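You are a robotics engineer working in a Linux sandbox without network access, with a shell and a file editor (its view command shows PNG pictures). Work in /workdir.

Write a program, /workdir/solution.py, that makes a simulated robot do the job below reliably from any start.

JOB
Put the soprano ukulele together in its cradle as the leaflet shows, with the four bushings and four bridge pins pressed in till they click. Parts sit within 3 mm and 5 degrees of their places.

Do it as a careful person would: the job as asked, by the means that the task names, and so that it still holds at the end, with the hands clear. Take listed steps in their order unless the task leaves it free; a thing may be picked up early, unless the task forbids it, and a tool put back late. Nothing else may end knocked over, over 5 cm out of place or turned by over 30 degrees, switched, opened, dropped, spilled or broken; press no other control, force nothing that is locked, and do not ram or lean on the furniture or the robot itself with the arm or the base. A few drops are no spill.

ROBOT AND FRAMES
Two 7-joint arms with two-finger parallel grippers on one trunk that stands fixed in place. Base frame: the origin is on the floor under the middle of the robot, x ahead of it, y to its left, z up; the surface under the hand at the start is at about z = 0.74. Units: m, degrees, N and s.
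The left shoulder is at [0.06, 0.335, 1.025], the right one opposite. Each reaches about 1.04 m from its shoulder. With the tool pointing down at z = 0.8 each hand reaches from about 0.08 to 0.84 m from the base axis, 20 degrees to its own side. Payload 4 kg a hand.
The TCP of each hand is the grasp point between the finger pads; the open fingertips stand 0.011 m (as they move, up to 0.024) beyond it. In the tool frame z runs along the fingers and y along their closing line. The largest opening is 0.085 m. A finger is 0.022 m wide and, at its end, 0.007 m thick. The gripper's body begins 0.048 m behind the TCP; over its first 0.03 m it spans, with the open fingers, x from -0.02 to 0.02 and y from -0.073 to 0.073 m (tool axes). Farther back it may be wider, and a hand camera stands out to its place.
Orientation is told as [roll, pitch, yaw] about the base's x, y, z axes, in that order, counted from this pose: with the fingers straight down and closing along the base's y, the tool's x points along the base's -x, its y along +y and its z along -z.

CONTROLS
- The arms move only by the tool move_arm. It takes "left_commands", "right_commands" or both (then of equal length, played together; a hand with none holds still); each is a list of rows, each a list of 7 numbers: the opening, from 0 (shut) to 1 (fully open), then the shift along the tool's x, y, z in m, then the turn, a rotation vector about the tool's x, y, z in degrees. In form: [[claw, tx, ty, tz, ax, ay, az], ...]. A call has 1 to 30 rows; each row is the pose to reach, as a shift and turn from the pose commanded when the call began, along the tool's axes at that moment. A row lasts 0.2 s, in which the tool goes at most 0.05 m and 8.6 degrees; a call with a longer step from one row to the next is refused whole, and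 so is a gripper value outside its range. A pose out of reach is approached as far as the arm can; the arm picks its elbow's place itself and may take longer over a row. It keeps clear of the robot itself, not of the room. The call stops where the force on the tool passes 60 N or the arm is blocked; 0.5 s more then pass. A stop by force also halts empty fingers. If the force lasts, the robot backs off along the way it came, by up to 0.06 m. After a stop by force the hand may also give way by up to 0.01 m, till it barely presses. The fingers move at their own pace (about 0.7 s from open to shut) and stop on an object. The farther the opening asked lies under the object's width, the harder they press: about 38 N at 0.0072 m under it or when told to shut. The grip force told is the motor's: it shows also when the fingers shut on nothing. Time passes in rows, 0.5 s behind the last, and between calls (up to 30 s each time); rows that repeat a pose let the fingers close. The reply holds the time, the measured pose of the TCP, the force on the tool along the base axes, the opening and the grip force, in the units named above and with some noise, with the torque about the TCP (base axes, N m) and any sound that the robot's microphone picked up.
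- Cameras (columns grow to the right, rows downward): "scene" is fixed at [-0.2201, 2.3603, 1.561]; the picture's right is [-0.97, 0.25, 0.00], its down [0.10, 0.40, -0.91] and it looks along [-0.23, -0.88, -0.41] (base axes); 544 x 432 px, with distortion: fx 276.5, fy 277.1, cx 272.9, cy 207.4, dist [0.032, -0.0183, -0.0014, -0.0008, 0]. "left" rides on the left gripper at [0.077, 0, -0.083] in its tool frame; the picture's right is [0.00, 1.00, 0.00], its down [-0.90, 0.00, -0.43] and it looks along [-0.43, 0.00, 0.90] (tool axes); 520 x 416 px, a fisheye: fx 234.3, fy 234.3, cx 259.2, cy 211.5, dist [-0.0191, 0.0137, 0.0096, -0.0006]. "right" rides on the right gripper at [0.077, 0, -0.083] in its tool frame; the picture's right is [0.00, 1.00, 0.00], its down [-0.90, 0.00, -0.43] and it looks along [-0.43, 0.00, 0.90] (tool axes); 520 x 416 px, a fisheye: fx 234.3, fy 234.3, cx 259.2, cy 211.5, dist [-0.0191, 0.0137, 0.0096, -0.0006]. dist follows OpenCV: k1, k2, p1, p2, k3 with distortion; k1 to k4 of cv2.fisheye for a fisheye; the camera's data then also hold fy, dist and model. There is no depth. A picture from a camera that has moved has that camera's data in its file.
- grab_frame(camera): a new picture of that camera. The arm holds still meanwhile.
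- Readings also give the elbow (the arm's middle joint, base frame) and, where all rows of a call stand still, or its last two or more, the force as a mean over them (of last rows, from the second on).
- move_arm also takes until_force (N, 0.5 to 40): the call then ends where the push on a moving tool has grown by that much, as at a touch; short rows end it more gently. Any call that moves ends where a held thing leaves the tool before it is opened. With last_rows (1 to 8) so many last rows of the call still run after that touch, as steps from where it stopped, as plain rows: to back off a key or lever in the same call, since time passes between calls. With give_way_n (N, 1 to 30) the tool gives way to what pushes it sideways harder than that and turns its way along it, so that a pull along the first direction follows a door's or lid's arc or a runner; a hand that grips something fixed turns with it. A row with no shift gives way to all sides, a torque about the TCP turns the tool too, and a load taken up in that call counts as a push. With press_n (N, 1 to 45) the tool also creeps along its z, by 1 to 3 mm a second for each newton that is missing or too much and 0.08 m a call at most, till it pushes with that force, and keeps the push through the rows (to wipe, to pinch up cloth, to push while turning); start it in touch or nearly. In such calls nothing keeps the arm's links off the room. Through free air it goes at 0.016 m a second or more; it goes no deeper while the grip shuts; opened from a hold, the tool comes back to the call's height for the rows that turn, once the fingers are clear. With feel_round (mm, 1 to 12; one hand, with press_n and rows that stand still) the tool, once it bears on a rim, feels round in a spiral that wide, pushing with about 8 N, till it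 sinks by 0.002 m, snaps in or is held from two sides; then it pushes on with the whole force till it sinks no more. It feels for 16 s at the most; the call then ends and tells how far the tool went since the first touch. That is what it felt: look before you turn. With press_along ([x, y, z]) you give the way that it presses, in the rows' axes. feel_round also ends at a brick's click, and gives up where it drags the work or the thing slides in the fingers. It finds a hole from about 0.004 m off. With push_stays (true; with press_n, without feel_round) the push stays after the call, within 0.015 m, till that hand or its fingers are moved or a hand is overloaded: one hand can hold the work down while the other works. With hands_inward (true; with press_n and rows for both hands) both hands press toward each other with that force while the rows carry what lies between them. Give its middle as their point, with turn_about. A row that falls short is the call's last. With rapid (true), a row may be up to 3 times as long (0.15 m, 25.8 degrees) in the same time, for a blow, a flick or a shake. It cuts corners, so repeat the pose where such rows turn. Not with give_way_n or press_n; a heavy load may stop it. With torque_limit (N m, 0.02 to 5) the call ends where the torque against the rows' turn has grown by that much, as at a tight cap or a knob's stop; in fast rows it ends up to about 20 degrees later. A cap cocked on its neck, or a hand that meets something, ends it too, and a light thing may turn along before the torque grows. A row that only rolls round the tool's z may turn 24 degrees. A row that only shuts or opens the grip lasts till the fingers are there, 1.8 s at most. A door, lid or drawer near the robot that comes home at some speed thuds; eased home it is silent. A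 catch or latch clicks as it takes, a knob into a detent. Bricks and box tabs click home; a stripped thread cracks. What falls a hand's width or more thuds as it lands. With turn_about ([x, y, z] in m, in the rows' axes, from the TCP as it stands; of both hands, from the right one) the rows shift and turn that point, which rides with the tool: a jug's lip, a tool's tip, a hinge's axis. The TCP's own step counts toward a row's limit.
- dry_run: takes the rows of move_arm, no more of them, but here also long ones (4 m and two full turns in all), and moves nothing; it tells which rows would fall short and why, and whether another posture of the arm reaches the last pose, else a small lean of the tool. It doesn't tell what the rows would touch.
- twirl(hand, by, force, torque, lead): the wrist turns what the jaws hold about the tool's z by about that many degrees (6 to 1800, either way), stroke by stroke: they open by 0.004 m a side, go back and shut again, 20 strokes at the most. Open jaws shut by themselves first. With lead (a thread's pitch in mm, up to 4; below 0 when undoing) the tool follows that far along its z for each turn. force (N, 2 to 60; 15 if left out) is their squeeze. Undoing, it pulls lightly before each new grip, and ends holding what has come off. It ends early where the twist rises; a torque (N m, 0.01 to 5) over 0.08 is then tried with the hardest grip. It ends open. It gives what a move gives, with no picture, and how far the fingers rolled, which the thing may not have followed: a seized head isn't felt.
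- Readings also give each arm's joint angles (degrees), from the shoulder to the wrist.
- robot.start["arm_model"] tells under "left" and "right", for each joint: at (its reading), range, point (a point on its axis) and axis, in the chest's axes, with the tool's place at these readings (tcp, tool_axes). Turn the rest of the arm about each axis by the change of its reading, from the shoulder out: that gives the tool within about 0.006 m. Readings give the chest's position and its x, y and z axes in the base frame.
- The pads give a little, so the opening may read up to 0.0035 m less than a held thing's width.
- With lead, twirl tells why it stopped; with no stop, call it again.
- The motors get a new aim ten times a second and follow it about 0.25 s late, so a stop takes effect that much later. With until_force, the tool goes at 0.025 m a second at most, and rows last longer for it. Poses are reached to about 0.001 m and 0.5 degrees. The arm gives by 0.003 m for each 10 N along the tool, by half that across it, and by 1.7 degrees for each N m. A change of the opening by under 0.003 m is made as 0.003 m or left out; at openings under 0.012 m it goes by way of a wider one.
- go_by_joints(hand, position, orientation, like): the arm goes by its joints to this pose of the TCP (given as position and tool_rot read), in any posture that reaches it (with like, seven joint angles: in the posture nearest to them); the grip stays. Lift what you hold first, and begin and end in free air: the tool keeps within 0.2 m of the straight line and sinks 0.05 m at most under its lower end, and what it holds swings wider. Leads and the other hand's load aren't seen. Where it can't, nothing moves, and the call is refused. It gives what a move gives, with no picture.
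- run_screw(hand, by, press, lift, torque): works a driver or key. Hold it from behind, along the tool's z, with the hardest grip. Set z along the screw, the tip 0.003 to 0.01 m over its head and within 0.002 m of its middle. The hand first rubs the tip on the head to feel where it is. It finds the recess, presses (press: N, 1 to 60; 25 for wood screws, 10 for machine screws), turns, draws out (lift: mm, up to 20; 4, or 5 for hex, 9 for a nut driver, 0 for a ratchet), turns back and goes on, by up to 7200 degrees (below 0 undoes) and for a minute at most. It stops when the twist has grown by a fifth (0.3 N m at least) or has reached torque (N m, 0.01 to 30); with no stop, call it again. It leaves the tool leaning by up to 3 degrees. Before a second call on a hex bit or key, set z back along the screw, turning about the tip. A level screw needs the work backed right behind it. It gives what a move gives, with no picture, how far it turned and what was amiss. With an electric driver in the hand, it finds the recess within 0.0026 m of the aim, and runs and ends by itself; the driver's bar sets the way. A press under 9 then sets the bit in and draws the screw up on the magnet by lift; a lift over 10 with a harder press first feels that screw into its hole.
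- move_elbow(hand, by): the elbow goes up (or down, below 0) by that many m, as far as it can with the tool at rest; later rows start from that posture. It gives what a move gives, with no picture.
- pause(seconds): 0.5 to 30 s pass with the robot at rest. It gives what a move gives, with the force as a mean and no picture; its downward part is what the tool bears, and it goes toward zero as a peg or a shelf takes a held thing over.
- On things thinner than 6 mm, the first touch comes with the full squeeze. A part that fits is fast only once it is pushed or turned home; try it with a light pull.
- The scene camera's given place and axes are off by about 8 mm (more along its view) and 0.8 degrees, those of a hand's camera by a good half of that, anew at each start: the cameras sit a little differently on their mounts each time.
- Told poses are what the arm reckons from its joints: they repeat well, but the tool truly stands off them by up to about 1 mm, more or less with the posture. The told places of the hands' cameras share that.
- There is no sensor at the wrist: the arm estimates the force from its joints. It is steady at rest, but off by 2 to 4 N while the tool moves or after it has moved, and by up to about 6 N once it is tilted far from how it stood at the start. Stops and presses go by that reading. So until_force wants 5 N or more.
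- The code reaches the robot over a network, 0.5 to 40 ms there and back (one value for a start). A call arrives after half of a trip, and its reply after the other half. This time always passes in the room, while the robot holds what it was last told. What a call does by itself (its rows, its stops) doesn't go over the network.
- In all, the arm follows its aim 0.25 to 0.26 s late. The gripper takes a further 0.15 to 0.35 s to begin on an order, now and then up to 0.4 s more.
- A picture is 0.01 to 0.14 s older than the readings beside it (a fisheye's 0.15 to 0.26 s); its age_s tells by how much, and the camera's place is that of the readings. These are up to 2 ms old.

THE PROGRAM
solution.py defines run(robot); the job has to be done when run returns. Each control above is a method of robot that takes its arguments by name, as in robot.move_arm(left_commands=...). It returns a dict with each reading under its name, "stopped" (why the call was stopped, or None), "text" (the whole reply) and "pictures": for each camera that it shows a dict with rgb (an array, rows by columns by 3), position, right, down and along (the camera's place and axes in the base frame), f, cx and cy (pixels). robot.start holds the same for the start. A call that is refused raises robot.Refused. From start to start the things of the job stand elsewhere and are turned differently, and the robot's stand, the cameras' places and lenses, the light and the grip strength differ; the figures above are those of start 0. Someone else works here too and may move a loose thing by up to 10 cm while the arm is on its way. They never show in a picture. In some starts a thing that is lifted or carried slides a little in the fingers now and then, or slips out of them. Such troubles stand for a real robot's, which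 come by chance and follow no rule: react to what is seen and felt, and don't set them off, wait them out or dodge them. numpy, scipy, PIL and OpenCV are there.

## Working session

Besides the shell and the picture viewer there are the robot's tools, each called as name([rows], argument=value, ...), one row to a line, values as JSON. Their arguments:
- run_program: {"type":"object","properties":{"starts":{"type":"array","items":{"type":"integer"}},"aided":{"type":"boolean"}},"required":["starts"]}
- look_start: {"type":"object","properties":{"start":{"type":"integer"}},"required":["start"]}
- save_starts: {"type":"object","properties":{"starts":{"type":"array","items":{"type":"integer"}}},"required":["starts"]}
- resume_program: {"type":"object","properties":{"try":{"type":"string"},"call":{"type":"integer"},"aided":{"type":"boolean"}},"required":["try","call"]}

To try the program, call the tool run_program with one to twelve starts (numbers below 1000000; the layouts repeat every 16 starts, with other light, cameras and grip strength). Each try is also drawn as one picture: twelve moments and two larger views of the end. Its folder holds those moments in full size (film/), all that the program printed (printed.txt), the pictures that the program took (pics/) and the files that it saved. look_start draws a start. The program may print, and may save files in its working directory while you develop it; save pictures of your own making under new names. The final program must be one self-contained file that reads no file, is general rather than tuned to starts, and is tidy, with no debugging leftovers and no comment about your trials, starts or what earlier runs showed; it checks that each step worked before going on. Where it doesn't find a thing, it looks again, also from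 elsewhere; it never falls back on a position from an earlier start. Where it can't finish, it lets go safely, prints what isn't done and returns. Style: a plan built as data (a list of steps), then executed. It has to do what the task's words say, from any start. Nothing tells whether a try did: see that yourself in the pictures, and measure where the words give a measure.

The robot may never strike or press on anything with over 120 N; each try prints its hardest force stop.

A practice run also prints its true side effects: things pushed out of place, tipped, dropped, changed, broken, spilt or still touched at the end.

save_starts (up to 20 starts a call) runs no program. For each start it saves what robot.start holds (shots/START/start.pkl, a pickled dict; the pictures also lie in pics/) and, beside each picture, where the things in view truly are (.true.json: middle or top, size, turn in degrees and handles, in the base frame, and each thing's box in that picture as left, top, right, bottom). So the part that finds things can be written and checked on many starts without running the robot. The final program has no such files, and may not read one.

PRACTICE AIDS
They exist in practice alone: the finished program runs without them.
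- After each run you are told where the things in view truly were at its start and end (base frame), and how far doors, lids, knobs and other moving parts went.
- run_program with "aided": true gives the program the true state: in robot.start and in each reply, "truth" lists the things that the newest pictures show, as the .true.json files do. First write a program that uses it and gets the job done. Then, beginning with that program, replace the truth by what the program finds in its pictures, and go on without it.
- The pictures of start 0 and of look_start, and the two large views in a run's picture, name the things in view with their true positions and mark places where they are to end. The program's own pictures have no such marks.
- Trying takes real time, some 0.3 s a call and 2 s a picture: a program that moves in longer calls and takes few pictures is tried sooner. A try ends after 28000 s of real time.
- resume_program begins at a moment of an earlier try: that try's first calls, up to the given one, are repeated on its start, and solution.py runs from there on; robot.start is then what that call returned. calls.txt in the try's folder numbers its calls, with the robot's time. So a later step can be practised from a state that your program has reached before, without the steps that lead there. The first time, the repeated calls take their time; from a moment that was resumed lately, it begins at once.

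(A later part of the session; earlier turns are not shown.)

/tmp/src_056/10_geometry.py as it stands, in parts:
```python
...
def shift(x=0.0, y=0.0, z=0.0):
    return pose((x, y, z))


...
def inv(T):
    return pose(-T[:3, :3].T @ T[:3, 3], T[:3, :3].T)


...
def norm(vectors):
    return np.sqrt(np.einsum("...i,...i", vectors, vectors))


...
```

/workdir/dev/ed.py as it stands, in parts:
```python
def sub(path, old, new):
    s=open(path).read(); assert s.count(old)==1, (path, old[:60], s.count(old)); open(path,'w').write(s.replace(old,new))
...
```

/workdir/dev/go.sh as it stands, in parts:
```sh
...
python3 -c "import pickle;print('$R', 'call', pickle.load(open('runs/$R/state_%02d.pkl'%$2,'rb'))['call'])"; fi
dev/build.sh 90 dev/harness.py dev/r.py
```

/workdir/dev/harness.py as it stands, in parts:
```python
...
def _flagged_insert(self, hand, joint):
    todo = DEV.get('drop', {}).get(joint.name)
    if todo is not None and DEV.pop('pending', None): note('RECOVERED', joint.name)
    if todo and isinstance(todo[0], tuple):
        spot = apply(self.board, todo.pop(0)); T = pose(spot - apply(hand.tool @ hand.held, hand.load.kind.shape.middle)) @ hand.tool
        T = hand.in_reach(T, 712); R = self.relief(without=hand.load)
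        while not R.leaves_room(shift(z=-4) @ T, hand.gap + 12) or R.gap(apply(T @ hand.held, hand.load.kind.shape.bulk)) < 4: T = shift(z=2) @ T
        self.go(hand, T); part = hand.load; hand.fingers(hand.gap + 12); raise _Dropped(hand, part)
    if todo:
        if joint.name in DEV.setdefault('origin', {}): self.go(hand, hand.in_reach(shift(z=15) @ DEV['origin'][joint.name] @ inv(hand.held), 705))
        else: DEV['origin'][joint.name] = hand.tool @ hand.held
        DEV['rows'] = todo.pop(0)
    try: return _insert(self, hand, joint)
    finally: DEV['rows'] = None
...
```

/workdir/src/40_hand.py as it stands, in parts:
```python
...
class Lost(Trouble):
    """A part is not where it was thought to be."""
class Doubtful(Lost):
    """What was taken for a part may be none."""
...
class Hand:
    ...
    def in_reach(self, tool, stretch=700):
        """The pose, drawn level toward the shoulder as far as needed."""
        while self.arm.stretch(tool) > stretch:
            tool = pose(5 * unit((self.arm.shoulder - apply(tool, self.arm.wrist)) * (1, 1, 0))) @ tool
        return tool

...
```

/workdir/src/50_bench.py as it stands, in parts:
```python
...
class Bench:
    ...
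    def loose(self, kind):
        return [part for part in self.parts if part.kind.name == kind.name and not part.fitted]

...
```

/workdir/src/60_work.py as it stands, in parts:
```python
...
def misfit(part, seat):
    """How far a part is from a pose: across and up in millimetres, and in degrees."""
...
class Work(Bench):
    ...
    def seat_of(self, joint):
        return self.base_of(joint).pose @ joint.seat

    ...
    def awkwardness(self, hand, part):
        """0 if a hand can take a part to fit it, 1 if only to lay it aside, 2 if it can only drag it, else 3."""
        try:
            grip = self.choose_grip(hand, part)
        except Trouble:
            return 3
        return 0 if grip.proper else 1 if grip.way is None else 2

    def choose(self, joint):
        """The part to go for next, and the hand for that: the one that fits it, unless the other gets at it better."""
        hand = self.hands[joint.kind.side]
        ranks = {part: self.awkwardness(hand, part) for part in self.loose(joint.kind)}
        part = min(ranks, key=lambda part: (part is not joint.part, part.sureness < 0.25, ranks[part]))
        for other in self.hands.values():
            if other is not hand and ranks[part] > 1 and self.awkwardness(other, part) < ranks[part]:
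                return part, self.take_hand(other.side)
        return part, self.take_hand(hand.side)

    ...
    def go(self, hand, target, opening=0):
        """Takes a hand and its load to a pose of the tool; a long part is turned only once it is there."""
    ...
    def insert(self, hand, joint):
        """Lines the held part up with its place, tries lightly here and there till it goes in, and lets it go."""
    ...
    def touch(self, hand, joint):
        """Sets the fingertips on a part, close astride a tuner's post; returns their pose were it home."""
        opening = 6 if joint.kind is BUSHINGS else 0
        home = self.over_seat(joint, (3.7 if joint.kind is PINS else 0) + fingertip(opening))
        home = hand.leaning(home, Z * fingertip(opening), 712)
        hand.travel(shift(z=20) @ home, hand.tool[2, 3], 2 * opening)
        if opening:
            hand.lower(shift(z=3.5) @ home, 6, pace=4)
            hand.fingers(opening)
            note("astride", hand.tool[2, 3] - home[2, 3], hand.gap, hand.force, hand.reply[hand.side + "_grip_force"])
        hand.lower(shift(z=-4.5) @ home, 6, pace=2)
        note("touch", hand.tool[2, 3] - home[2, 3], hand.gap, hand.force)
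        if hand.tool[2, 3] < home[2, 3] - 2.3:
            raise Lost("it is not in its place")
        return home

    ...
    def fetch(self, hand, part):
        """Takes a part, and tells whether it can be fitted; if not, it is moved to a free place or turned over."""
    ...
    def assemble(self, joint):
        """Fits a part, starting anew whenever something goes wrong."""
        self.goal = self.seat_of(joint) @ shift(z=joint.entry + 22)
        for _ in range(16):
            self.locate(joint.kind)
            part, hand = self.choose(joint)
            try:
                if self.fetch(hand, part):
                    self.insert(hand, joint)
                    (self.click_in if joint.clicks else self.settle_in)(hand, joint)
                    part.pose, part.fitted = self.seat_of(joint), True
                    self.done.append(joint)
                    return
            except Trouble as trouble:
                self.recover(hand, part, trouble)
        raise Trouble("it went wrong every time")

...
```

```bash
cd /workdir && python3 - <<'E'
import sys; sys.path.insert(0,'dev')
from ed import *
sub('src/60_work.py','''        hand = self.hands[joint.kind.side]
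        ranks = {part: self.awkwardness(hand, part) for part in self.loose(joint.kind)}
        part = min(ranks, key=lambda part: (part is not joint.part, part.sureness < 0.25, ranks[part]))
''','''        hand, seat = self.hands[joint.kind.side], self.seat_of(joint)[:3, 3]
        ranks = {part: 0 if self.dropped_in(part, joint) else self.awkwardness(hand, part)
                 for part in self.loose(joint.kind)}
        part = min(ranks, key=lambda part: (part is not joint.part, part.sureness < 0.25,
                                            norm((part.middle - seat)[:2]) > 40, ranks[part]))
''')
sub('src/60_work.py','''    def choose(self, joint):
''','''    def dropped_in(self, part, joint):
        """Whether a part has fallen into a joint's place by itself."""
        across, up, angle = misfit(part, self.seat_of(joint))
        return part is not joint.part and part.kind is joint.kind and across < 2.5 and up < joint.guided and angle < 10

    def choose(self, joint):
''')
sub('src/60_work.py','''                if self.fetch(hand, part):
                    self.insert(hand, joint)
                    (self.click_in if joint.clicks else self.settle_in)(hand, joint)
                    part.pose, part.fitted = self.seat_of(joint), True
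                    self.done.append(joint)
                    return
''','''                if self.dropped_in(part, joint):
                    joint.part, hand.clicked = part, False
                elif self.fetch(hand, part):
                    self.insert(hand, joint)
                else:
                    continue
                (self.click_in if joint.clicks else self.settle_in)(hand, joint)
                part.pose, part.fitted = self.seat_of(joint), True
                self.done.append(joint)
                return
''')
sub('src/60_work.py','''raise Lost("it is not in its place")''','''raise Doubtful("it is not in its place")''')
sub('dev/harness.py','''self.go(hand, hand.in_reach(shift(z=15) @ DEV['origin'][joint.name] @ inv(hand.held), 705))''','''
            with suppress(Short): self.go(hand, hand.in_reach(shift(z=45) @ DEV['origin'][joint.name] @ inv(hand.held), 705))''')
E
sed -n 1,60p src/33_kit.py; sed -n 112,211p src/33_kit.py; cat src/30_shapes.py
```

```text
# ---------------------------------------------------------------- the parts and the workboard

# Mixes of the logarithms of red, green and blue in which a material stands out in any light. A wood is told by
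# a band of values, given with its soft ends; the others by being above a least value and their surroundings.
Tint = namedtuple("Tint", "mix least band", defaults=(0, None))
PALE, YELLOW = Tint((0, 0, 1), least=4.25), Tint((0, 0.7, -0.7))
DARK_BROWN = Tint((2.2, -2.8, 0.15), band=(-1.75, -1.45, -0.9, -0.6))
RED_BROWN = Tint((2.2, -2.8, 0.15), band=(-1.3, -0.9, 3, 4))


def honeycomb(pitch, x, y, first):
    """Two rounds of offsets (x, y, spin) at a point and round it, the second reaching farther."""
    inner, outer = ([(x + radius * np.cos(a), y + radius * np.sin(a), 0)
                     for a in np.radians(angle + np.array([0, 180, 60, 240, 120, 300]))]
                    for radius, angle in ((pitch, first), (1.73 * pitch, first + 90)))
    return [(x, y, 0)] + inner, [(x, y, 0)] + outer + inner


def grid(xs, ys, spins, count):
    """So many offsets (x, y, spin) mixed from some values of each, which are given with the likeliest first."""
    return sorted(product(xs, ys, spins),
                  key=lambda o: 2 * xs.index(o[0]) + ys.index(o[1]) + 2 * spins.index(o[2]))[:count]


@dataclass(eq=False)
class Kind:
    """A kind of part: how it looks, how it may lie and how it is held."""
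    name: str
    side: str               # the hand that fits it
    count: int
    shape: Shape
    tint: Tint
    grip: tuple             # x, y, z of the fingertips' middle and the yaw of the tool
    width: float            # between the fingers
    holders: tuple = ()     # where the workboard's holders take it, in the body's frame
    tip: float = 0.0        # how far it is tipped about its x when it is taken
    lyings: tuple = (0,)    # how far it may be tipped about its x when it lies about
    period: int = 360       # the turn about its z that leaves it the same, 0 if any does
    least: float = 0.5      # the share of its edges that pictures have to confirm
    in_hand: Shape = None   # how it looks between the fingers, if that is different
    telltale: Shape = None  # edges that show only if it is the right way up
    glints: tuple = ()      # pale details that could be taken for pale parts
    tries: tuple = honeycomb(1.1, 0, 0, 0)      # rounds of offsets at which it is tried in its place
    righted: "Kind" = None  # if it has toppled: what it becomes when it is turned over once

    @property
    def long(self):
        return np.ptp(self.shape.corners[:, 1]) > 100

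    @property
    def slides(self):
        """Shifts along a part over which its looks change little."""
        if self.long:
            return [shift(y=y) for y in (0, -8, 8, -16, 16, -24, 24)]
        return [shift(x=x) for x in ((0, -7, 7, -13, 13) if np.ptp(self.shape.corners[:, 0]) > 30 else (0,))]

    @property
    def height_doubt(self):
           BUSHINGS.toppled(tumbled(BUSHING, -90), 10, 360), BRIDGES.toppled(tumbled(BRIDGE, -90), 16, 360)]
TOPPLED += [replace(FRETBOARDS, shape=FRETBOARD_BACK, holders=(), telltale=None, glints=(), righted=FRETBOARDS),
            TOPPLED[2].toppled(tumbled(BUSHING, 180, BUSHING.marks), 4.5, 0),
            TOPPLED[3].toppled(tumbled(BRIDGE, 180, [circle(x, -5, 2.2, 10, RED, RISE) for x in STRINGS]), 6.5, 360)]


@dataclass(eq=False)
class Part:
    """One part, and where it was last seen."""
    kind: Kind
    pose: np.ndarray
    fitted: bool = False
    sureness: float = 1.0

    @property
    def middle(self):
        return apply(self.pose, self.kind.shape.middle)

    def overlaps(self, other):
        """Whether both would be one and the same part."""
        return other.kind.name == self.kind.name and norm(other.middle - self.middle) < 0.8 * self.kind.forms[0].width


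def box(x0, x1, y0, y1):
    return np.array([(x0, y0), (x1, y0), (x1, y1), (x0, y1)], float)


def disc(radius, x=0.0, y=0.0):
    return lathed([(radius, 0)], x, y)[:, :2]


def both_sides(half_outline):
    return np.vstack([half_outline, np.array(half_outline)[::-1] * (-1, 1)])


# Outlines and heights, in the body's frame, of the workboard and what is fixed to it.
BOARD, TABLE = -55.2, -68.2
FIXTURES = [
    (box(-98.5, 202, -471, 288), BOARD),
    (both_sides(BODY_OUTLINE), 0),
    *[(disc(5.5, side * x, y), -35) for side in (-1, 1) for x, y in ((91.5, 107), (46, 162), (60.5, 10), (64, -46))],
    (box(-7, 7, -317, -276), -13.5),
    (box(138, 152, -350, -308), -28),
    *[(box(x - 4, x + 4, -106, -94), -47) for x in (131.5, 158.5)],
    *[(box(124, 180, y - 4, y + 4), -45) for y in (-13, 127)],
    (box(134, 150, -434, -417), -47),
    *[(disc(4, x, y), -47) for x, y, _ in BUSHINGS.holders],
    *[(box(x - 4, x + 4, 222, 257), -47) for x in (117, 157)],
    (box(-35, -11, 191, 208), -47),
    (box(-81.7, 54.3, 239, 259), -46.5),
]


# Ranges of x and y: the zone that is clear of the leaflet and the things beyond the workboard's ends, and a wider one.
WORKSPACE, TABLETOP = ((-280, 245), (-570, 460)), ((-400, 245), (-620, 505))


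class Relief:
    """A map of how high the workboard, its fixtures and some parts stand in a zone of the table."""

    CELL, CORNER, SIZE = 0.5, np.array([-320, -640]), np.array([1280, 2360])

    def __init__(self, board, parts, zone=WORKSPACE):
        self.board, self.parts, self.zone = board, parts, np.array(zone)
        outlines = list(FIXTURES)
        for part in parts:
            outlines += [(hull(corners), corners[:, 2].max())
                         for corners in part.kind.shape.solids_at(inv(board) @ part.pose)]
        self.heights = np.full(self.SIZE[::-1], TABLE, np.float32)
        for outline, top in sorted(outlines, key=lambda item: item[1]):
            cv2.fillPoly(self.heights, [np.int32((outline - self.CORNER) / self.CELL * 16)], float(top), shift=4)

    def under(self, points):
        """The height in the room of what lies under some points."""
        cells = np.rint((apply(inv(self.board), points)[..., :2] - self.CORNER) / self.CELL)
        cells = np.clip(cells, 0, self.SIZE - 1).astype(int)
        return self.heights[cells[..., 1], cells[..., 0]] + self.board[2, 3]

    def gap(self, points):
        """By how much the lowest of some points clears what is under it."""
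        return (points[..., 2] - self.under(points)).min(-1)

    def buries(self, part, share):
        """Whether more than a share of a part would be inside of something else."""
        points = apply(part.pose, part.kind.shape.bulk)
        return (points[:, 2] < self.under(points) - 4).mean() > share

    def leaves_room(self, tool, opening, margin=-2):
        """Whether a hand would stand clear of everything, the leaflet behind the workboard included."""
        points = apply(tool, hand_underside(opening))
        x, _, z = apply(inv(self.board), points).T
        return self.gap(points) > margin and (x < 226 + 0.4 * (z - TABLE)).all()

    def in_sight(self, eye, point):
        return self.gap(point + np.arange(8, 120)[:, None] * unit(eye - point)) > 0

    def covers(self, points):
        """Whether points lie in its zone."""
        flat = apply(inv(self.board), points)[..., :2]
        return ((self.zone[:, 0] < flat) & (flat < self.zone[:, 1])).all(-1)


# ---------------------------------------------------------------- the kit's shapes
# Every part has its own frame: x across the strings, y toward the tail, z up, origin on its top.

def line(a, b, count, mix, kind, trim=1.5):
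    """Edge points from a to b in a level plane; outward is to the right of the way."""
    a, b = np.array(a, float), np.array(b, float)
    along = unit(b - a)
    points = np.linspace(a + trim * along, b - trim * along, count)
    return Edges(points, np.tile(along, (count, 1)), np.tile(np.cross(along, Z), (count, 1)), mix, kind)


def circle(x, y, radius, count, mix, kind, z=0.0):
    a = np.arange(count) * 2 * np.pi / count
    outward = np.c_[np.cos(a), np.sin(a), 0 * a]
    return Edges(radius * outward + (x, y, z), np.cross(Z, outward), outward, mix, kind)


def rectangle(x, y0, y1, mix, kind, count):
    return [line((-x, y0, 0), (x, y0, 0), count, mix, kind), line((x, y1, 0), (-x, y1, 0), count, mix, kind),
            line((x, y0, 0), (x, y1, 0), 3, mix, kind, 0.9), line((-x, y1, 0), (-x, y0, 0), 3, mix, kind, 0.9)]


def mirrored(points):
    points = np.array(points, float)
    return np.vstack([points, points * (-1, 1, 1)])


def prism(half_outline, top, bottom):
    return mirrored([(x, y, z) for x, y in half_outline for z in (top, bottom)])


def rounded(sections):
    """A solid with a flat top through half ellipses, each given as (y, half width, depth)."""
    return mirrored([(width * np.cos(a), y, -depth * np.sin(a))
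                     for y, width, depth in sections for a in np.radians(range(0, 91, 15))])


def lathed(profile, x=0.0, y=0.0):
    a = np.arange(24) * np.pi / 12
    return np.vstack([np.c_[x + r * np.cos(a), y + r * np.sin(a), z + 0 * a] for r, z in profile])


def tumbled(shape, degrees, marks=()):
    """A shape's solids turned about its x, with the origin in the middle of their new top."""
    corners = apply(turn(X, degrees), shape.corners)
    T = shift(0, -(corners[:, 1].min() + corners[:, 1].max()) / 2, -corners[:, 2].max()) @ turn(X, degrees)
    return Shape([replace(solid, corners=apply(T, solid.corners)) for solid in shape.solids], merged(marks), shape.spacing)


def finger_shape(gap):
    """The outline of the open fingertips, in the tool's frame turned over."""
    marks, tip = [], fingertip(gap)
    for side in (-1, 1):
        inner, outer = side * gap / 2, side * (gap / 2 + 8.3)
        for a, b, outward, count in (((-8, inner, tip), (5, inner, tip), Z, 8),
                                     ((-11, inner, tip - 3), (-11, inner, tip - 19), -side * Y, 8),
                                     ((8.3, inner + 2 * side, tip), (8.3, outer - 2 * side, tip), Z, 3)):
            points = np.linspace(a, b, count)
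            marks.append(Edges(apply(DOWN, points), apply(DOWN, np.tile(unit(points[1] - points[0]), (count, 1))),
                               apply(DOWN, np.tile(outward, (count, 1))), RED, RISE))
    return Shape(marks=merged(marks))


STRINGS = (-19.5, -6.5, 6.5, 19.5)
POSTS = [(x, y) for y in (-207.75, -242.8) for x in (16.15, -16.15)]

BODY_OUTLINE = [(0, -72.4), (20, -71.5), (40, -66), (53, -56), (59, -44), (61, -30), (58.6, -15), (53.6, 0),
                (50, 20), (52, 30), (59.6, 45), (69.4, 60), (77.4, 75), (83.4, 90), (84.5, 105), (82, 120),
                (74.6, 135), (65, 145), (52, 153), (34, 158), (0, 161)]
ROSETTE = [circle(0, 0, 21.75, 40, GREY, RISE), circle(0, 0, 24.9, 50, GREY, DARK_LINE),
           circle(0, 0, 32.5, 60, GREY, DARK_LINE)]
MORTISE = [line((10.85, -58.85, 0), (-10.85, -58.85, 0), 10, GREY, RISE, 2),
           line((7.2, -72, 0), (10.85, -58.85, 0), 6, GREY, RISE, 2),
           line((-10.85, -58.85, 0), (-7.2, -72, 0), 6, GREY, RISE, 2)]
BODY_HOLES = [circle(x, 112, 2.03, 12, GREY, RISE) for x in STRINGS]
BODY = Shape(marks=merged(ROSETTE + MORTISE + BODY_HOLES))

NECK_SOLIDS = [
    Solid(rounded([(0, 21.05, 17), (-171.8, 17.3, 13.5)]), WOOD),
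    Solid(mirrored([(6.4, 0, 0), (10.6, 13.95, 0), (3.7, 0, -39), (7.6, 12.5, -39)]), WOOD),
    Solid(rounded([(0, 21.05, 39), (-10, 20.8, 39), (-38, 20.2, 17)])),
    Solid(prism([(17.3, -171), (17.3, -184)], 0, -14)),
    Solid(prism([(17.3, -183), (25.75, -194.5), (28.6, -262.5), (13, -268.35), (0, -270.6)], -3.15, -13), WOOD),
]
NECK_KEYS = [Solid(prism([(47.5, y - 8), (47.5, y + 8)], -16, -24)) for _, y in POSTS[::2]]
NECK_DOWELS = [Solid(lathed([(1.8, 0), (1.8, 4.6), (1.1, 5.6)], 0, y)) for y in (-26.0, -92.8)]
NECK_POSTS = [Solid(lathed([(2.45, -3), (2.45, 11.6)], x, y)) for x, y in POSTS]
NECK = Shape(NECK_SOLIDS + NECK_KEYS + NECK_DOWELS + NECK_POSTS, spacing=3.0)
HEAD = Shape(NECK_SOLIDS[3:] + NECK_KEYS + NECK_POSTS,
             merged([circle(x, y, 2.45, 20, WOOD, RISE, 11.6) for x, y in POSTS]), 2.5)

FRETS = [345 * (1 - 2 ** (-k / 12)) for k in range(1, 16)]
FRET_WIRES = Shape(marks=merged([line((-14, y, 0.5), (14, y, 0.5), 6, GREY, BRIGHT_LINE) for y in FRETS]))
FRETBOARD_BACK = Shape([Solid(prism([(17.25, 0), (21.9, 211)], 0, -5), ROSEWOOD)], spacing=4.0)
FRETBOARD = replace(FRETBOARD_BACK,
                    marks=merged(FRET_WIRES.marks + [circle(0, y, 2.1, 12, GREY, RISE) for y in (78.85, 145.6)]))

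SADDLE_SLOT = Shape(marks=merged(rectangle(27.5, -8.8, -5.1, RED, RISE, 14)))
BRIDGE = Shape([Solid(prism([(35.9, -12.85), (35.9, 12.85)], 0, -8), GREEN, RISE)],
               merged([circle(x, 5, 2.2, 10, RED, RISE) for x in STRINGS]
                      + [circle(x, 0, 2.0, 10, RED, RISE) for x in (-31, 31)] + SADDLE_SLOT.marks))


def bone_block(length, width, height):
    """A white block, of which the top is much brighter than the sides."""
    return Shape([Solid(prism([(length / 2, -width / 2), (length / 2, width / 2)], 0, -height))],
                 merged(rectangle(length / 2, -width / 2, width / 2, BONE, FALL, int(length / 2))))


def held_bone_block(length, width, height):
    """The same between the fingers, where its ends show against what it is held over."""
    x, y = length / 2, width / 2
    return Shape(bone_block(length, width, height).solids,
                 merged([line((x, -y, -height), (x, y, -height), 9, BONE, FALL, 0.9),
                         line((-x, y, 0), (-x, -y, 0), 9, BONE, FALL, 0.9)]))


BUSHING = Shape([Solid(lathed([(5.75, 0), (5.75, -6)]), BRASS), Solid(lathed([(6.65, -5.3), (6.65, -6.9)]), BRASS)],
                [circle(0, 0, 3.05, 14, BRASS, RISE)], 1.0)

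# A pin's origin is the middle of its ball; it points down.
PIN_LENGTH = 21.2
PIN_BALL = lathed([(3.45 * np.cos(a), 3.7 * np.sin(a)) for a in np.radians(range(-75, 91, 15))])
PIN = Shape([Solid(PIN_BALL, BONE), Solid(lathed([(2.9, -3.9), (2.9, -4.9)]), BONE),
             Solid(lathed([(1.85, -3), (1.55, -18.2), (0.9, -PIN_LENGTH)]), BONE)], spacing=0.8)
# In the fingers' shade it is darker than the body's top.
HELD_PIN = Shape([Solid(PIN_BALL, RED, RISE), Solid(lathed([(3.45, 0), (3.45, -5)])),
                  Solid(lathed([(1.85, -3), (1.55, -19), (1.4, -20.4), (0.7, -PIN_LENGTH)]), RED, RISE)], spacing=0.5)
```

```bash
cd /workdir && cat dev/show.py | head -30; python3 dev/show.py 059_start37 21:raw 25:raw 26:raw 61:raw; cat src/35_search.py
```

```text
"""show.py RUN n[:zoom] ...: pictures with the fits noted on them"""
import sys; sys.path.insert(0,'dev')
from devtools import *
m=load(); V,more=replay(m,sys.argv[1]); K={k.name:k for k in m.KINDS+[m.BODIES]}; ims=[]
for a in sys.argv[2:]:
    n=int(a.split(':')[0]); v=V[n]; items=[]
    for what,name,T,G in v.entry.get('fits',[]):
        k=K[name]; items.append((k.in_hand if what=='hold' and k.in_hand else k.shape,T))
    if a.endswith(':raw'): items=[]
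    ims.append(overlay(m,v,items,size=760,pad=25,box=None if a.endswith(':z') else (0,0,519,415)))
mont(ims,2,'v/a.png')


# ---------------------------------------------------------------- searching in pictures

class Plot:
    """A level rectangle of the room, divided into square cells, on which pictures are laid out."""

    def __init__(self, frame, x_range, y_range, cell):
        self.frame, self.cell, self.corner = frame, cell, np.array([x_range[0], y_range[0]], float)
        x, y = np.meshgrid(np.arange(*x_range, cell), np.arange(*y_range, cell))
        self.points = apply(frame, np.dstack([x, y, 0 * x]))

    def place(self, column, row, yaw=0.0):
        return self.frame @ shift(*(self.corner + np.array([column, row]) * self.cell)) @ turn(Z, yaw)

    def stencil(self, polygons, yaw, rim):
        """Some polygons turned about their origin, and a band of a width round them."""
        size = int((max(norm(np.array(p)).max() for p in polygons) + rim) / self.cell) + 2
        inner = np.zeros((2 * size + 1,) * 2, np.uint8)
        for polygon in polygons:
            corners = np.array(polygon) @ turn(Z, yaw)[:2, :2].T / self.cell + size
            cv2.fillPoly(inner, [np.int32(corners * 16)], 1, shift=4)
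        distance = cv2.distanceTransform(1 - inner, cv2.DIST_L2, 3) * self.cell
        return np.float32(inner), np.float32((distance > 0) & (distance <= rim))

    def best(self, scores, yaws, count, apart):
        """The best places in a stack of score maps, one map for each yaw: (score, pose)."""
        top, found = np.max(scores, 0), []
        for _ in range(count):
            row, column = np.unravel_index(top.argmax(), top.shape)
            yaw = yaws[np.argmax([s[row, column] for s in scores])]
            found.append((float(top[row, column]), self.place(column, row, yaw)))
            cv2.circle(top, (int(column), int(row)), int(apart / self.cell), -9, -1)
        return found


def mean_under(stencil, values, seen):
    """The mean of the seen values under a stencil, wherever it is put; unseen parts count for little."""
    total, area = (cv2.filter2D(np.float32(a), -1, stencil, borderType=cv2.BORDER_CONSTANT)
                   for a in (values * seen, seen))
    return total / np.maximum(area, 0.6 * stencil.sum())


def spot_body(view, height, near=None):
    """The likeliest place of the pale top with its dark sound hole: (score, pose)."""
    if near is None:
        plot, yaws = Plot(shift(z=height), (200, 1000), (-550, 550), 3.0), np.arange(-180, 180, 6)
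    else:
        plot, yaws = Plot(near, (-130, 130), (-120, 200), 1.0), np.arange(-6, 7, 1.5)
    colours, seen = view.colours(plot.points)
    light = np.log(colours[..., 0] + colours[..., 1] + 8)
    light -= np.median(light[seen])
    hole, ring = plot.stencil([disc(19)], 0, 32)
    darkness = mean_under(ring, light, seen) - mean_under(hole, light, seen)
    scores = []
    for yaw in yaws:
        top, round_it = plot.stencil([both_sides(BODY_OUTLINE)], yaw, 15)
        paleness = mean_under(top, light, seen) - mean_under(round_it, light, seen)
        scores.append(np.minimum(paleness + 0.3 * darkness, 2 * darkness))
    return plot.best(scores, yaws, 1, 50)[0]


Patch = namedtuple("Patch", "score pose view masked kind lying")


def likeness(colours, seen, tint, breadth):
    """How much each cell of a picture looks like a material, from 0 to 1; a part is so many cells broad at most."""
    values = cv2.GaussianBlur(np.float32(np.log(colours + 6) @ tint.mix), (0, 0), 0.7)
    values[~seen] = 9
    if tint.band:
        return np.float32(np.interp(values, tint.band, (0, 1, 1, 0)))
    values, window = np.maximum(values, tint.least), np.ones((int(breadth) | 1,) * 2, np.uint8)
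    return np.minimum((values - cv2.morphologyEx(values, cv2.MORPH_OPEN, window)) / 0.4, 1) * seen


def spot(view, kind, lying, relief, floor, reach, count):
    """Scores and poses of patches that have a part's colour and outline, near a point of a floor."""
    corners = apply(lying, kind.shape.corners)
    breadth, length = np.sort(np.ptp(corners[:, :2], axis=0))
    cell = float(np.clip(length / 60, 1.2, 4))
    plot = Plot(pose(floor + 0.7 * corners[:, 2].max() * Z), (-reach, reach), (-reach, reach), cell)
    colours, seen = view.colours(plot.points)
    like = likeness(colours, seen & relief.covers(plot.points), kind.tint, (breadth + 12) / cell)
    outlines = [hull(apply(lying, solid.corners)) for solid in kind.shape.solids if solid not in NECK_KEYS]
    yaws = np.arange(0, 360, np.degrees(6 * cell / length))
    if kind.period == 180 or length < breadth + 1:
        yaws = yaws[yaws < (kind.period or 1)]
    scores = []
    for yaw in yaws:
        inner, rim = plot.stencil(outlines, yaw, 3 + cell)
        scores.append(cv2.filter2D(like, -1, inner / inner.sum() - rim / rim.sum(), borderType=cv2.BORDER_CONSTANT))
    return [found for found in plot.best(scores, yaws, count, 0.4 * length + 4) if found[0] > 0.2]


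def lookalikes(kind, relief, decoys):
    """Solids round all that is known and could be taken for a part of a kind."""
    solids = [apply(relief.board, lathed([(34, 0)]))]
    for part in relief.parts + [decoy for decoy in decoys if decoy.kind.name == kind.name]:
        if part.kind.tint == kind.tint:
            solids += part.kind.shape.solids_at(part.pose)
        elif kind.tint is PALE:
            solids += [apply(part.pose, corners) for corners in part.kind.glints]
    return solids


def patches_of(views, kind, count, relief, decoys, centre, reach):
    """What looks like a part of a kind, on the workboard or on top of the instrument; the best first."""
    patches = []
    for view in views:
        masked = view.behind(lookalikes(kind, relief, decoys))
        for form, tip, level in product(kind.forms[:1] if kind.long else kind.forms, kind.lyings, (BOARD, 0)):
            floor = np.r_[view.camera[:2, 3] if centre is None else centre[:2], relief.board[2, 3] + level]
            patches += [Patch(score, place, view, masked, form, form.lying(tip))
                        for score, place in spot(masked, form, form.lying(tip), relief, floor, reach, count)
                        if kind.long or relief.under(place[:3, 3]) > floor[2] - 20]
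    return sorted(patches, key=lambda patch: -patch.score)


def shows(patch, part):
    """Whether a patch lies on the picture of a part."""
    outline = hull(patch.view.pixels(apply(part.pose, part.kind.shape.corners)))
    return cv2.pointPolygonTest(np.float32(outline), patch.view.pixels(patch.pose[:3, 3]).tolist(), True) > -3


def on_floor(patch, floor=None):
    """The poses, either way round, in which a part would lie on a floor and be seen as a patch."""
    eye, top = patch.view.camera[:3, 3], 0.7 * apply(patch.lying, patch.kind.shape.corners)[:, 2].max()
    sight = patch.pose[:3, 3] - eye
    middle = patch.pose[:3, 3] if floor is None else eye + sight * (floor + top - eye[2]) / sight[2]
    flips = (0, 180) if patch.kind.period == 360 or patch.kind is PINS else (0,)
    return [pose(middle - top * Z, patch.pose[:3, :3]) @ turn(Z, flip) @ patch.lying for flip in flips]


def settlings(patch, relief):
    """The poses in which a part would rest on something and be seen as a patch."""
    floors = np.unique(relief.under(Plot(pose(patch.pose[:3, 3]), (-90, 90), (-90, 90), 2.5).points).round())
    return [place for floor in floors for place in on_floor(patch, floor)
            if (abs(relief.under(apply(place, patch.kind.shape.bulk)) - floor) < 1.5).mean() > 0.08
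            and not relief.buries(Part(patch.kind, place), 0.4)]


def witnesses(views, point, relief):
    """The pictures that have a point in sight, the nearest first."""
    able = [v for v in views if v.sees(apply(inv(v.camera), point)) and relief.in_sight(v.camera[:3, 3], point)]
    return sorted(able, key=lambda view: norm(view.camera[:3, 3] - point))


def confirm(views, kind, guess):
    return best_fit(views, kind.shape, guess, kind.slides, [3, 3, kind.height_doubt, 0.3, 0.3, 5], (7, 5, 3, 2, 2))


def in_holders(views, kind, relief):
    """The parts of a kind that some pictures show in the workboard's holders."""
    found = []
    for holder in kind.holders:
        guess = relief.board @ shift(*holder)
        able = witnesses(views, apply(guess, kind.shape.middle * (1, 1, 0)), relief)
        seen = able and confirm(able[:2], kind, guess)
        if seen and seen.score > kind.least:
            found.append(Part(kind, seen.pose))
    return found


def sift(views, kind, seeds):
    """The pose, level or not, in which a long part best covers its colour in some pictures.

    Poses are scattered round some seeds, and then ever more closely round the best of them.
    """
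    edges = kind.shape.outline(kind.shape.middle + 1000 * Z)[0]
    probes = np.vstack([(edges.points + side * edges.outward)[::2] for side in (-4, 4)]) - kind.shape.middle
    maps = []
    for view in views:
        rays = view.rays(np.dstack(np.meshgrid(*map(np.arange, view.hidden.shape[::-1]))))
        seen = view.sees(400 * rays @ view.camera[:3, :3])
        like = likeness(view.rgb * view.hand.balance, seen, kind.tint, 0)
        maps.append(cv2.GaussianBlur(np.float32(np.where(seen, like, 0.5)), (0, 0), 1.3))
    poses, chance = np.array(seeds) @ pose(kind.shape.middle), np.random.default_rng(0)
    for scale in (1, 1, 0.6, 0.4, 0.25, 0.15):
        steps = chance.normal(0, scale, (1200, 6)) * (5, 15, 10, 10, 10, 3)
        poses = np.vstack([poses, [poses[k % len(poses)] @ nudge(step) for k, step in enumerate(steps)]])
        scores = 0
        for view, like in zip(views, maps):
            local = inv(view.camera) @ poses
            px = np.float32(view.lens(probes @ local[:, :3, :3].transpose(0, 2, 1) + local[:, None, :3, 3]))
            inside, outside = np.hsplit(cv2.remap(like, px[..., 0], px[..., 1], cv2.INTER_LINEAR, borderValue=0.5), 2)
            scores = scores + (inside - outside).mean(1)
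        poses = poses[np.argsort(-scores)[:30]]
    return poses[0] @ pose(-kind.shape.middle)


def likeliest(views, fits):
    """The best of some pairs of a fit and the form of a part that it is for."""
    def merit(seen, form):
        if form.telltale:
            return seen.score + fit(views, form.telltale, seen.pose, [0] * 6, (2,)).score - 0.3
        return seen.score + form.odds

    note("forms", [(form.forms.index(form), round(seen.score, 2), round(merit(seen, form), 2)) for seen, form in fits])
    return max(fits, key=lambda item: merit(*item))


def long_part(patches, relief):
    """The long part that some patches show, if any; it may lean on something."""
    kind, views = patches[0].kind, list(dict.fromkeys(patch.view for patch in patches))
    middle = kind.shape.middle
    leanings = [shift(z=abs(roll) / 5) @ about(middle, turn(Y, roll)) for roll in (0, -60, 60)]
    guess = sift(list(dict.fromkeys(patch.masked for patch in patches)), kind,
                 [place @ leaning for patch in patches for place in on_floor(patch) for leaning in leanings])
    if guess[2, 2] < 0:
        guess = guess @ about(middle, turn(Y, 180))
    views = witnesses(views, apply(guess, middle), relief)[:2] or views
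    starts = [about(middle, turn(Z, flip)) @ slide for flip in (0, 180) for slide in kind.slides[:3]]
    seen, form = likeliest(views, [(best_fit(views, form.shape, guess, starts, [3, 3, 3, 3, 8, 2], (7, 5, 3, 2, 2),
                                             guess @ pose(middle)), form) for form in kind.forms])
    return [Part(form, seen.pose, sureness=patches[0].score * seen.score)] * bool(seen.score > kind.least)


def lying_about(views, kind, wanted, relief, decoys=(), centre=None, reach=260):
    """Up to so many parts of a kind that some pictures show and that are not known yet, the surest first."""
    patches = patches_of(views, kind, 1 if kind.long else wanted + 5, relief, decoys, centre, reach)
    if patches and kind.long:
        return long_part(patches[:6], relief)
    found = []
    while patches and (len(found) < wanted or patches[0].score > found[wanted - 1].sureness):
        first = patches[0]
        alike = [p for p in patches if p.view is first.view
                 and norm(p.view.pixels(p.pose[:3, 3]) - p.view.pixels(first.pose[:3, 3])) < 10]
        patches = [p for p in patches if not any(p is q for q in alike)]
        others = [view for view in views if view is not first.view]
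        fits = [(confirm([first.view] + witnesses(others, apply(guess, patch.kind.shape.middle), relief)[:1],
                         patch.kind, guess), patch.kind) for patch in alike for guess in settlings(patch, relief)]
        fits = [(seen, form) for seen, form in fits if not relief.buries(Part(form, seen.pose), 0.2)]
        if not fits:
            continue
        best, form = max(fits, key=lambda item: item[0].score + item[1].odds)
        part = Part(form, best.pose, sureness=first.score * best.score)
        if (best.score > kind.least and part.sureness > 0.22 and relief.covers(part.middle + 22 * X)
                and first.masked.sees(apply(inv(first.view.camera), part.middle))
                and not any(part.overlaps(other) for other in relief.parts)):
            patches = [p for p in patches if not shows(p, part)]
            found = sorted(found + [part], key=lambda item: -item.sureness)
    return found[:wanted]
```

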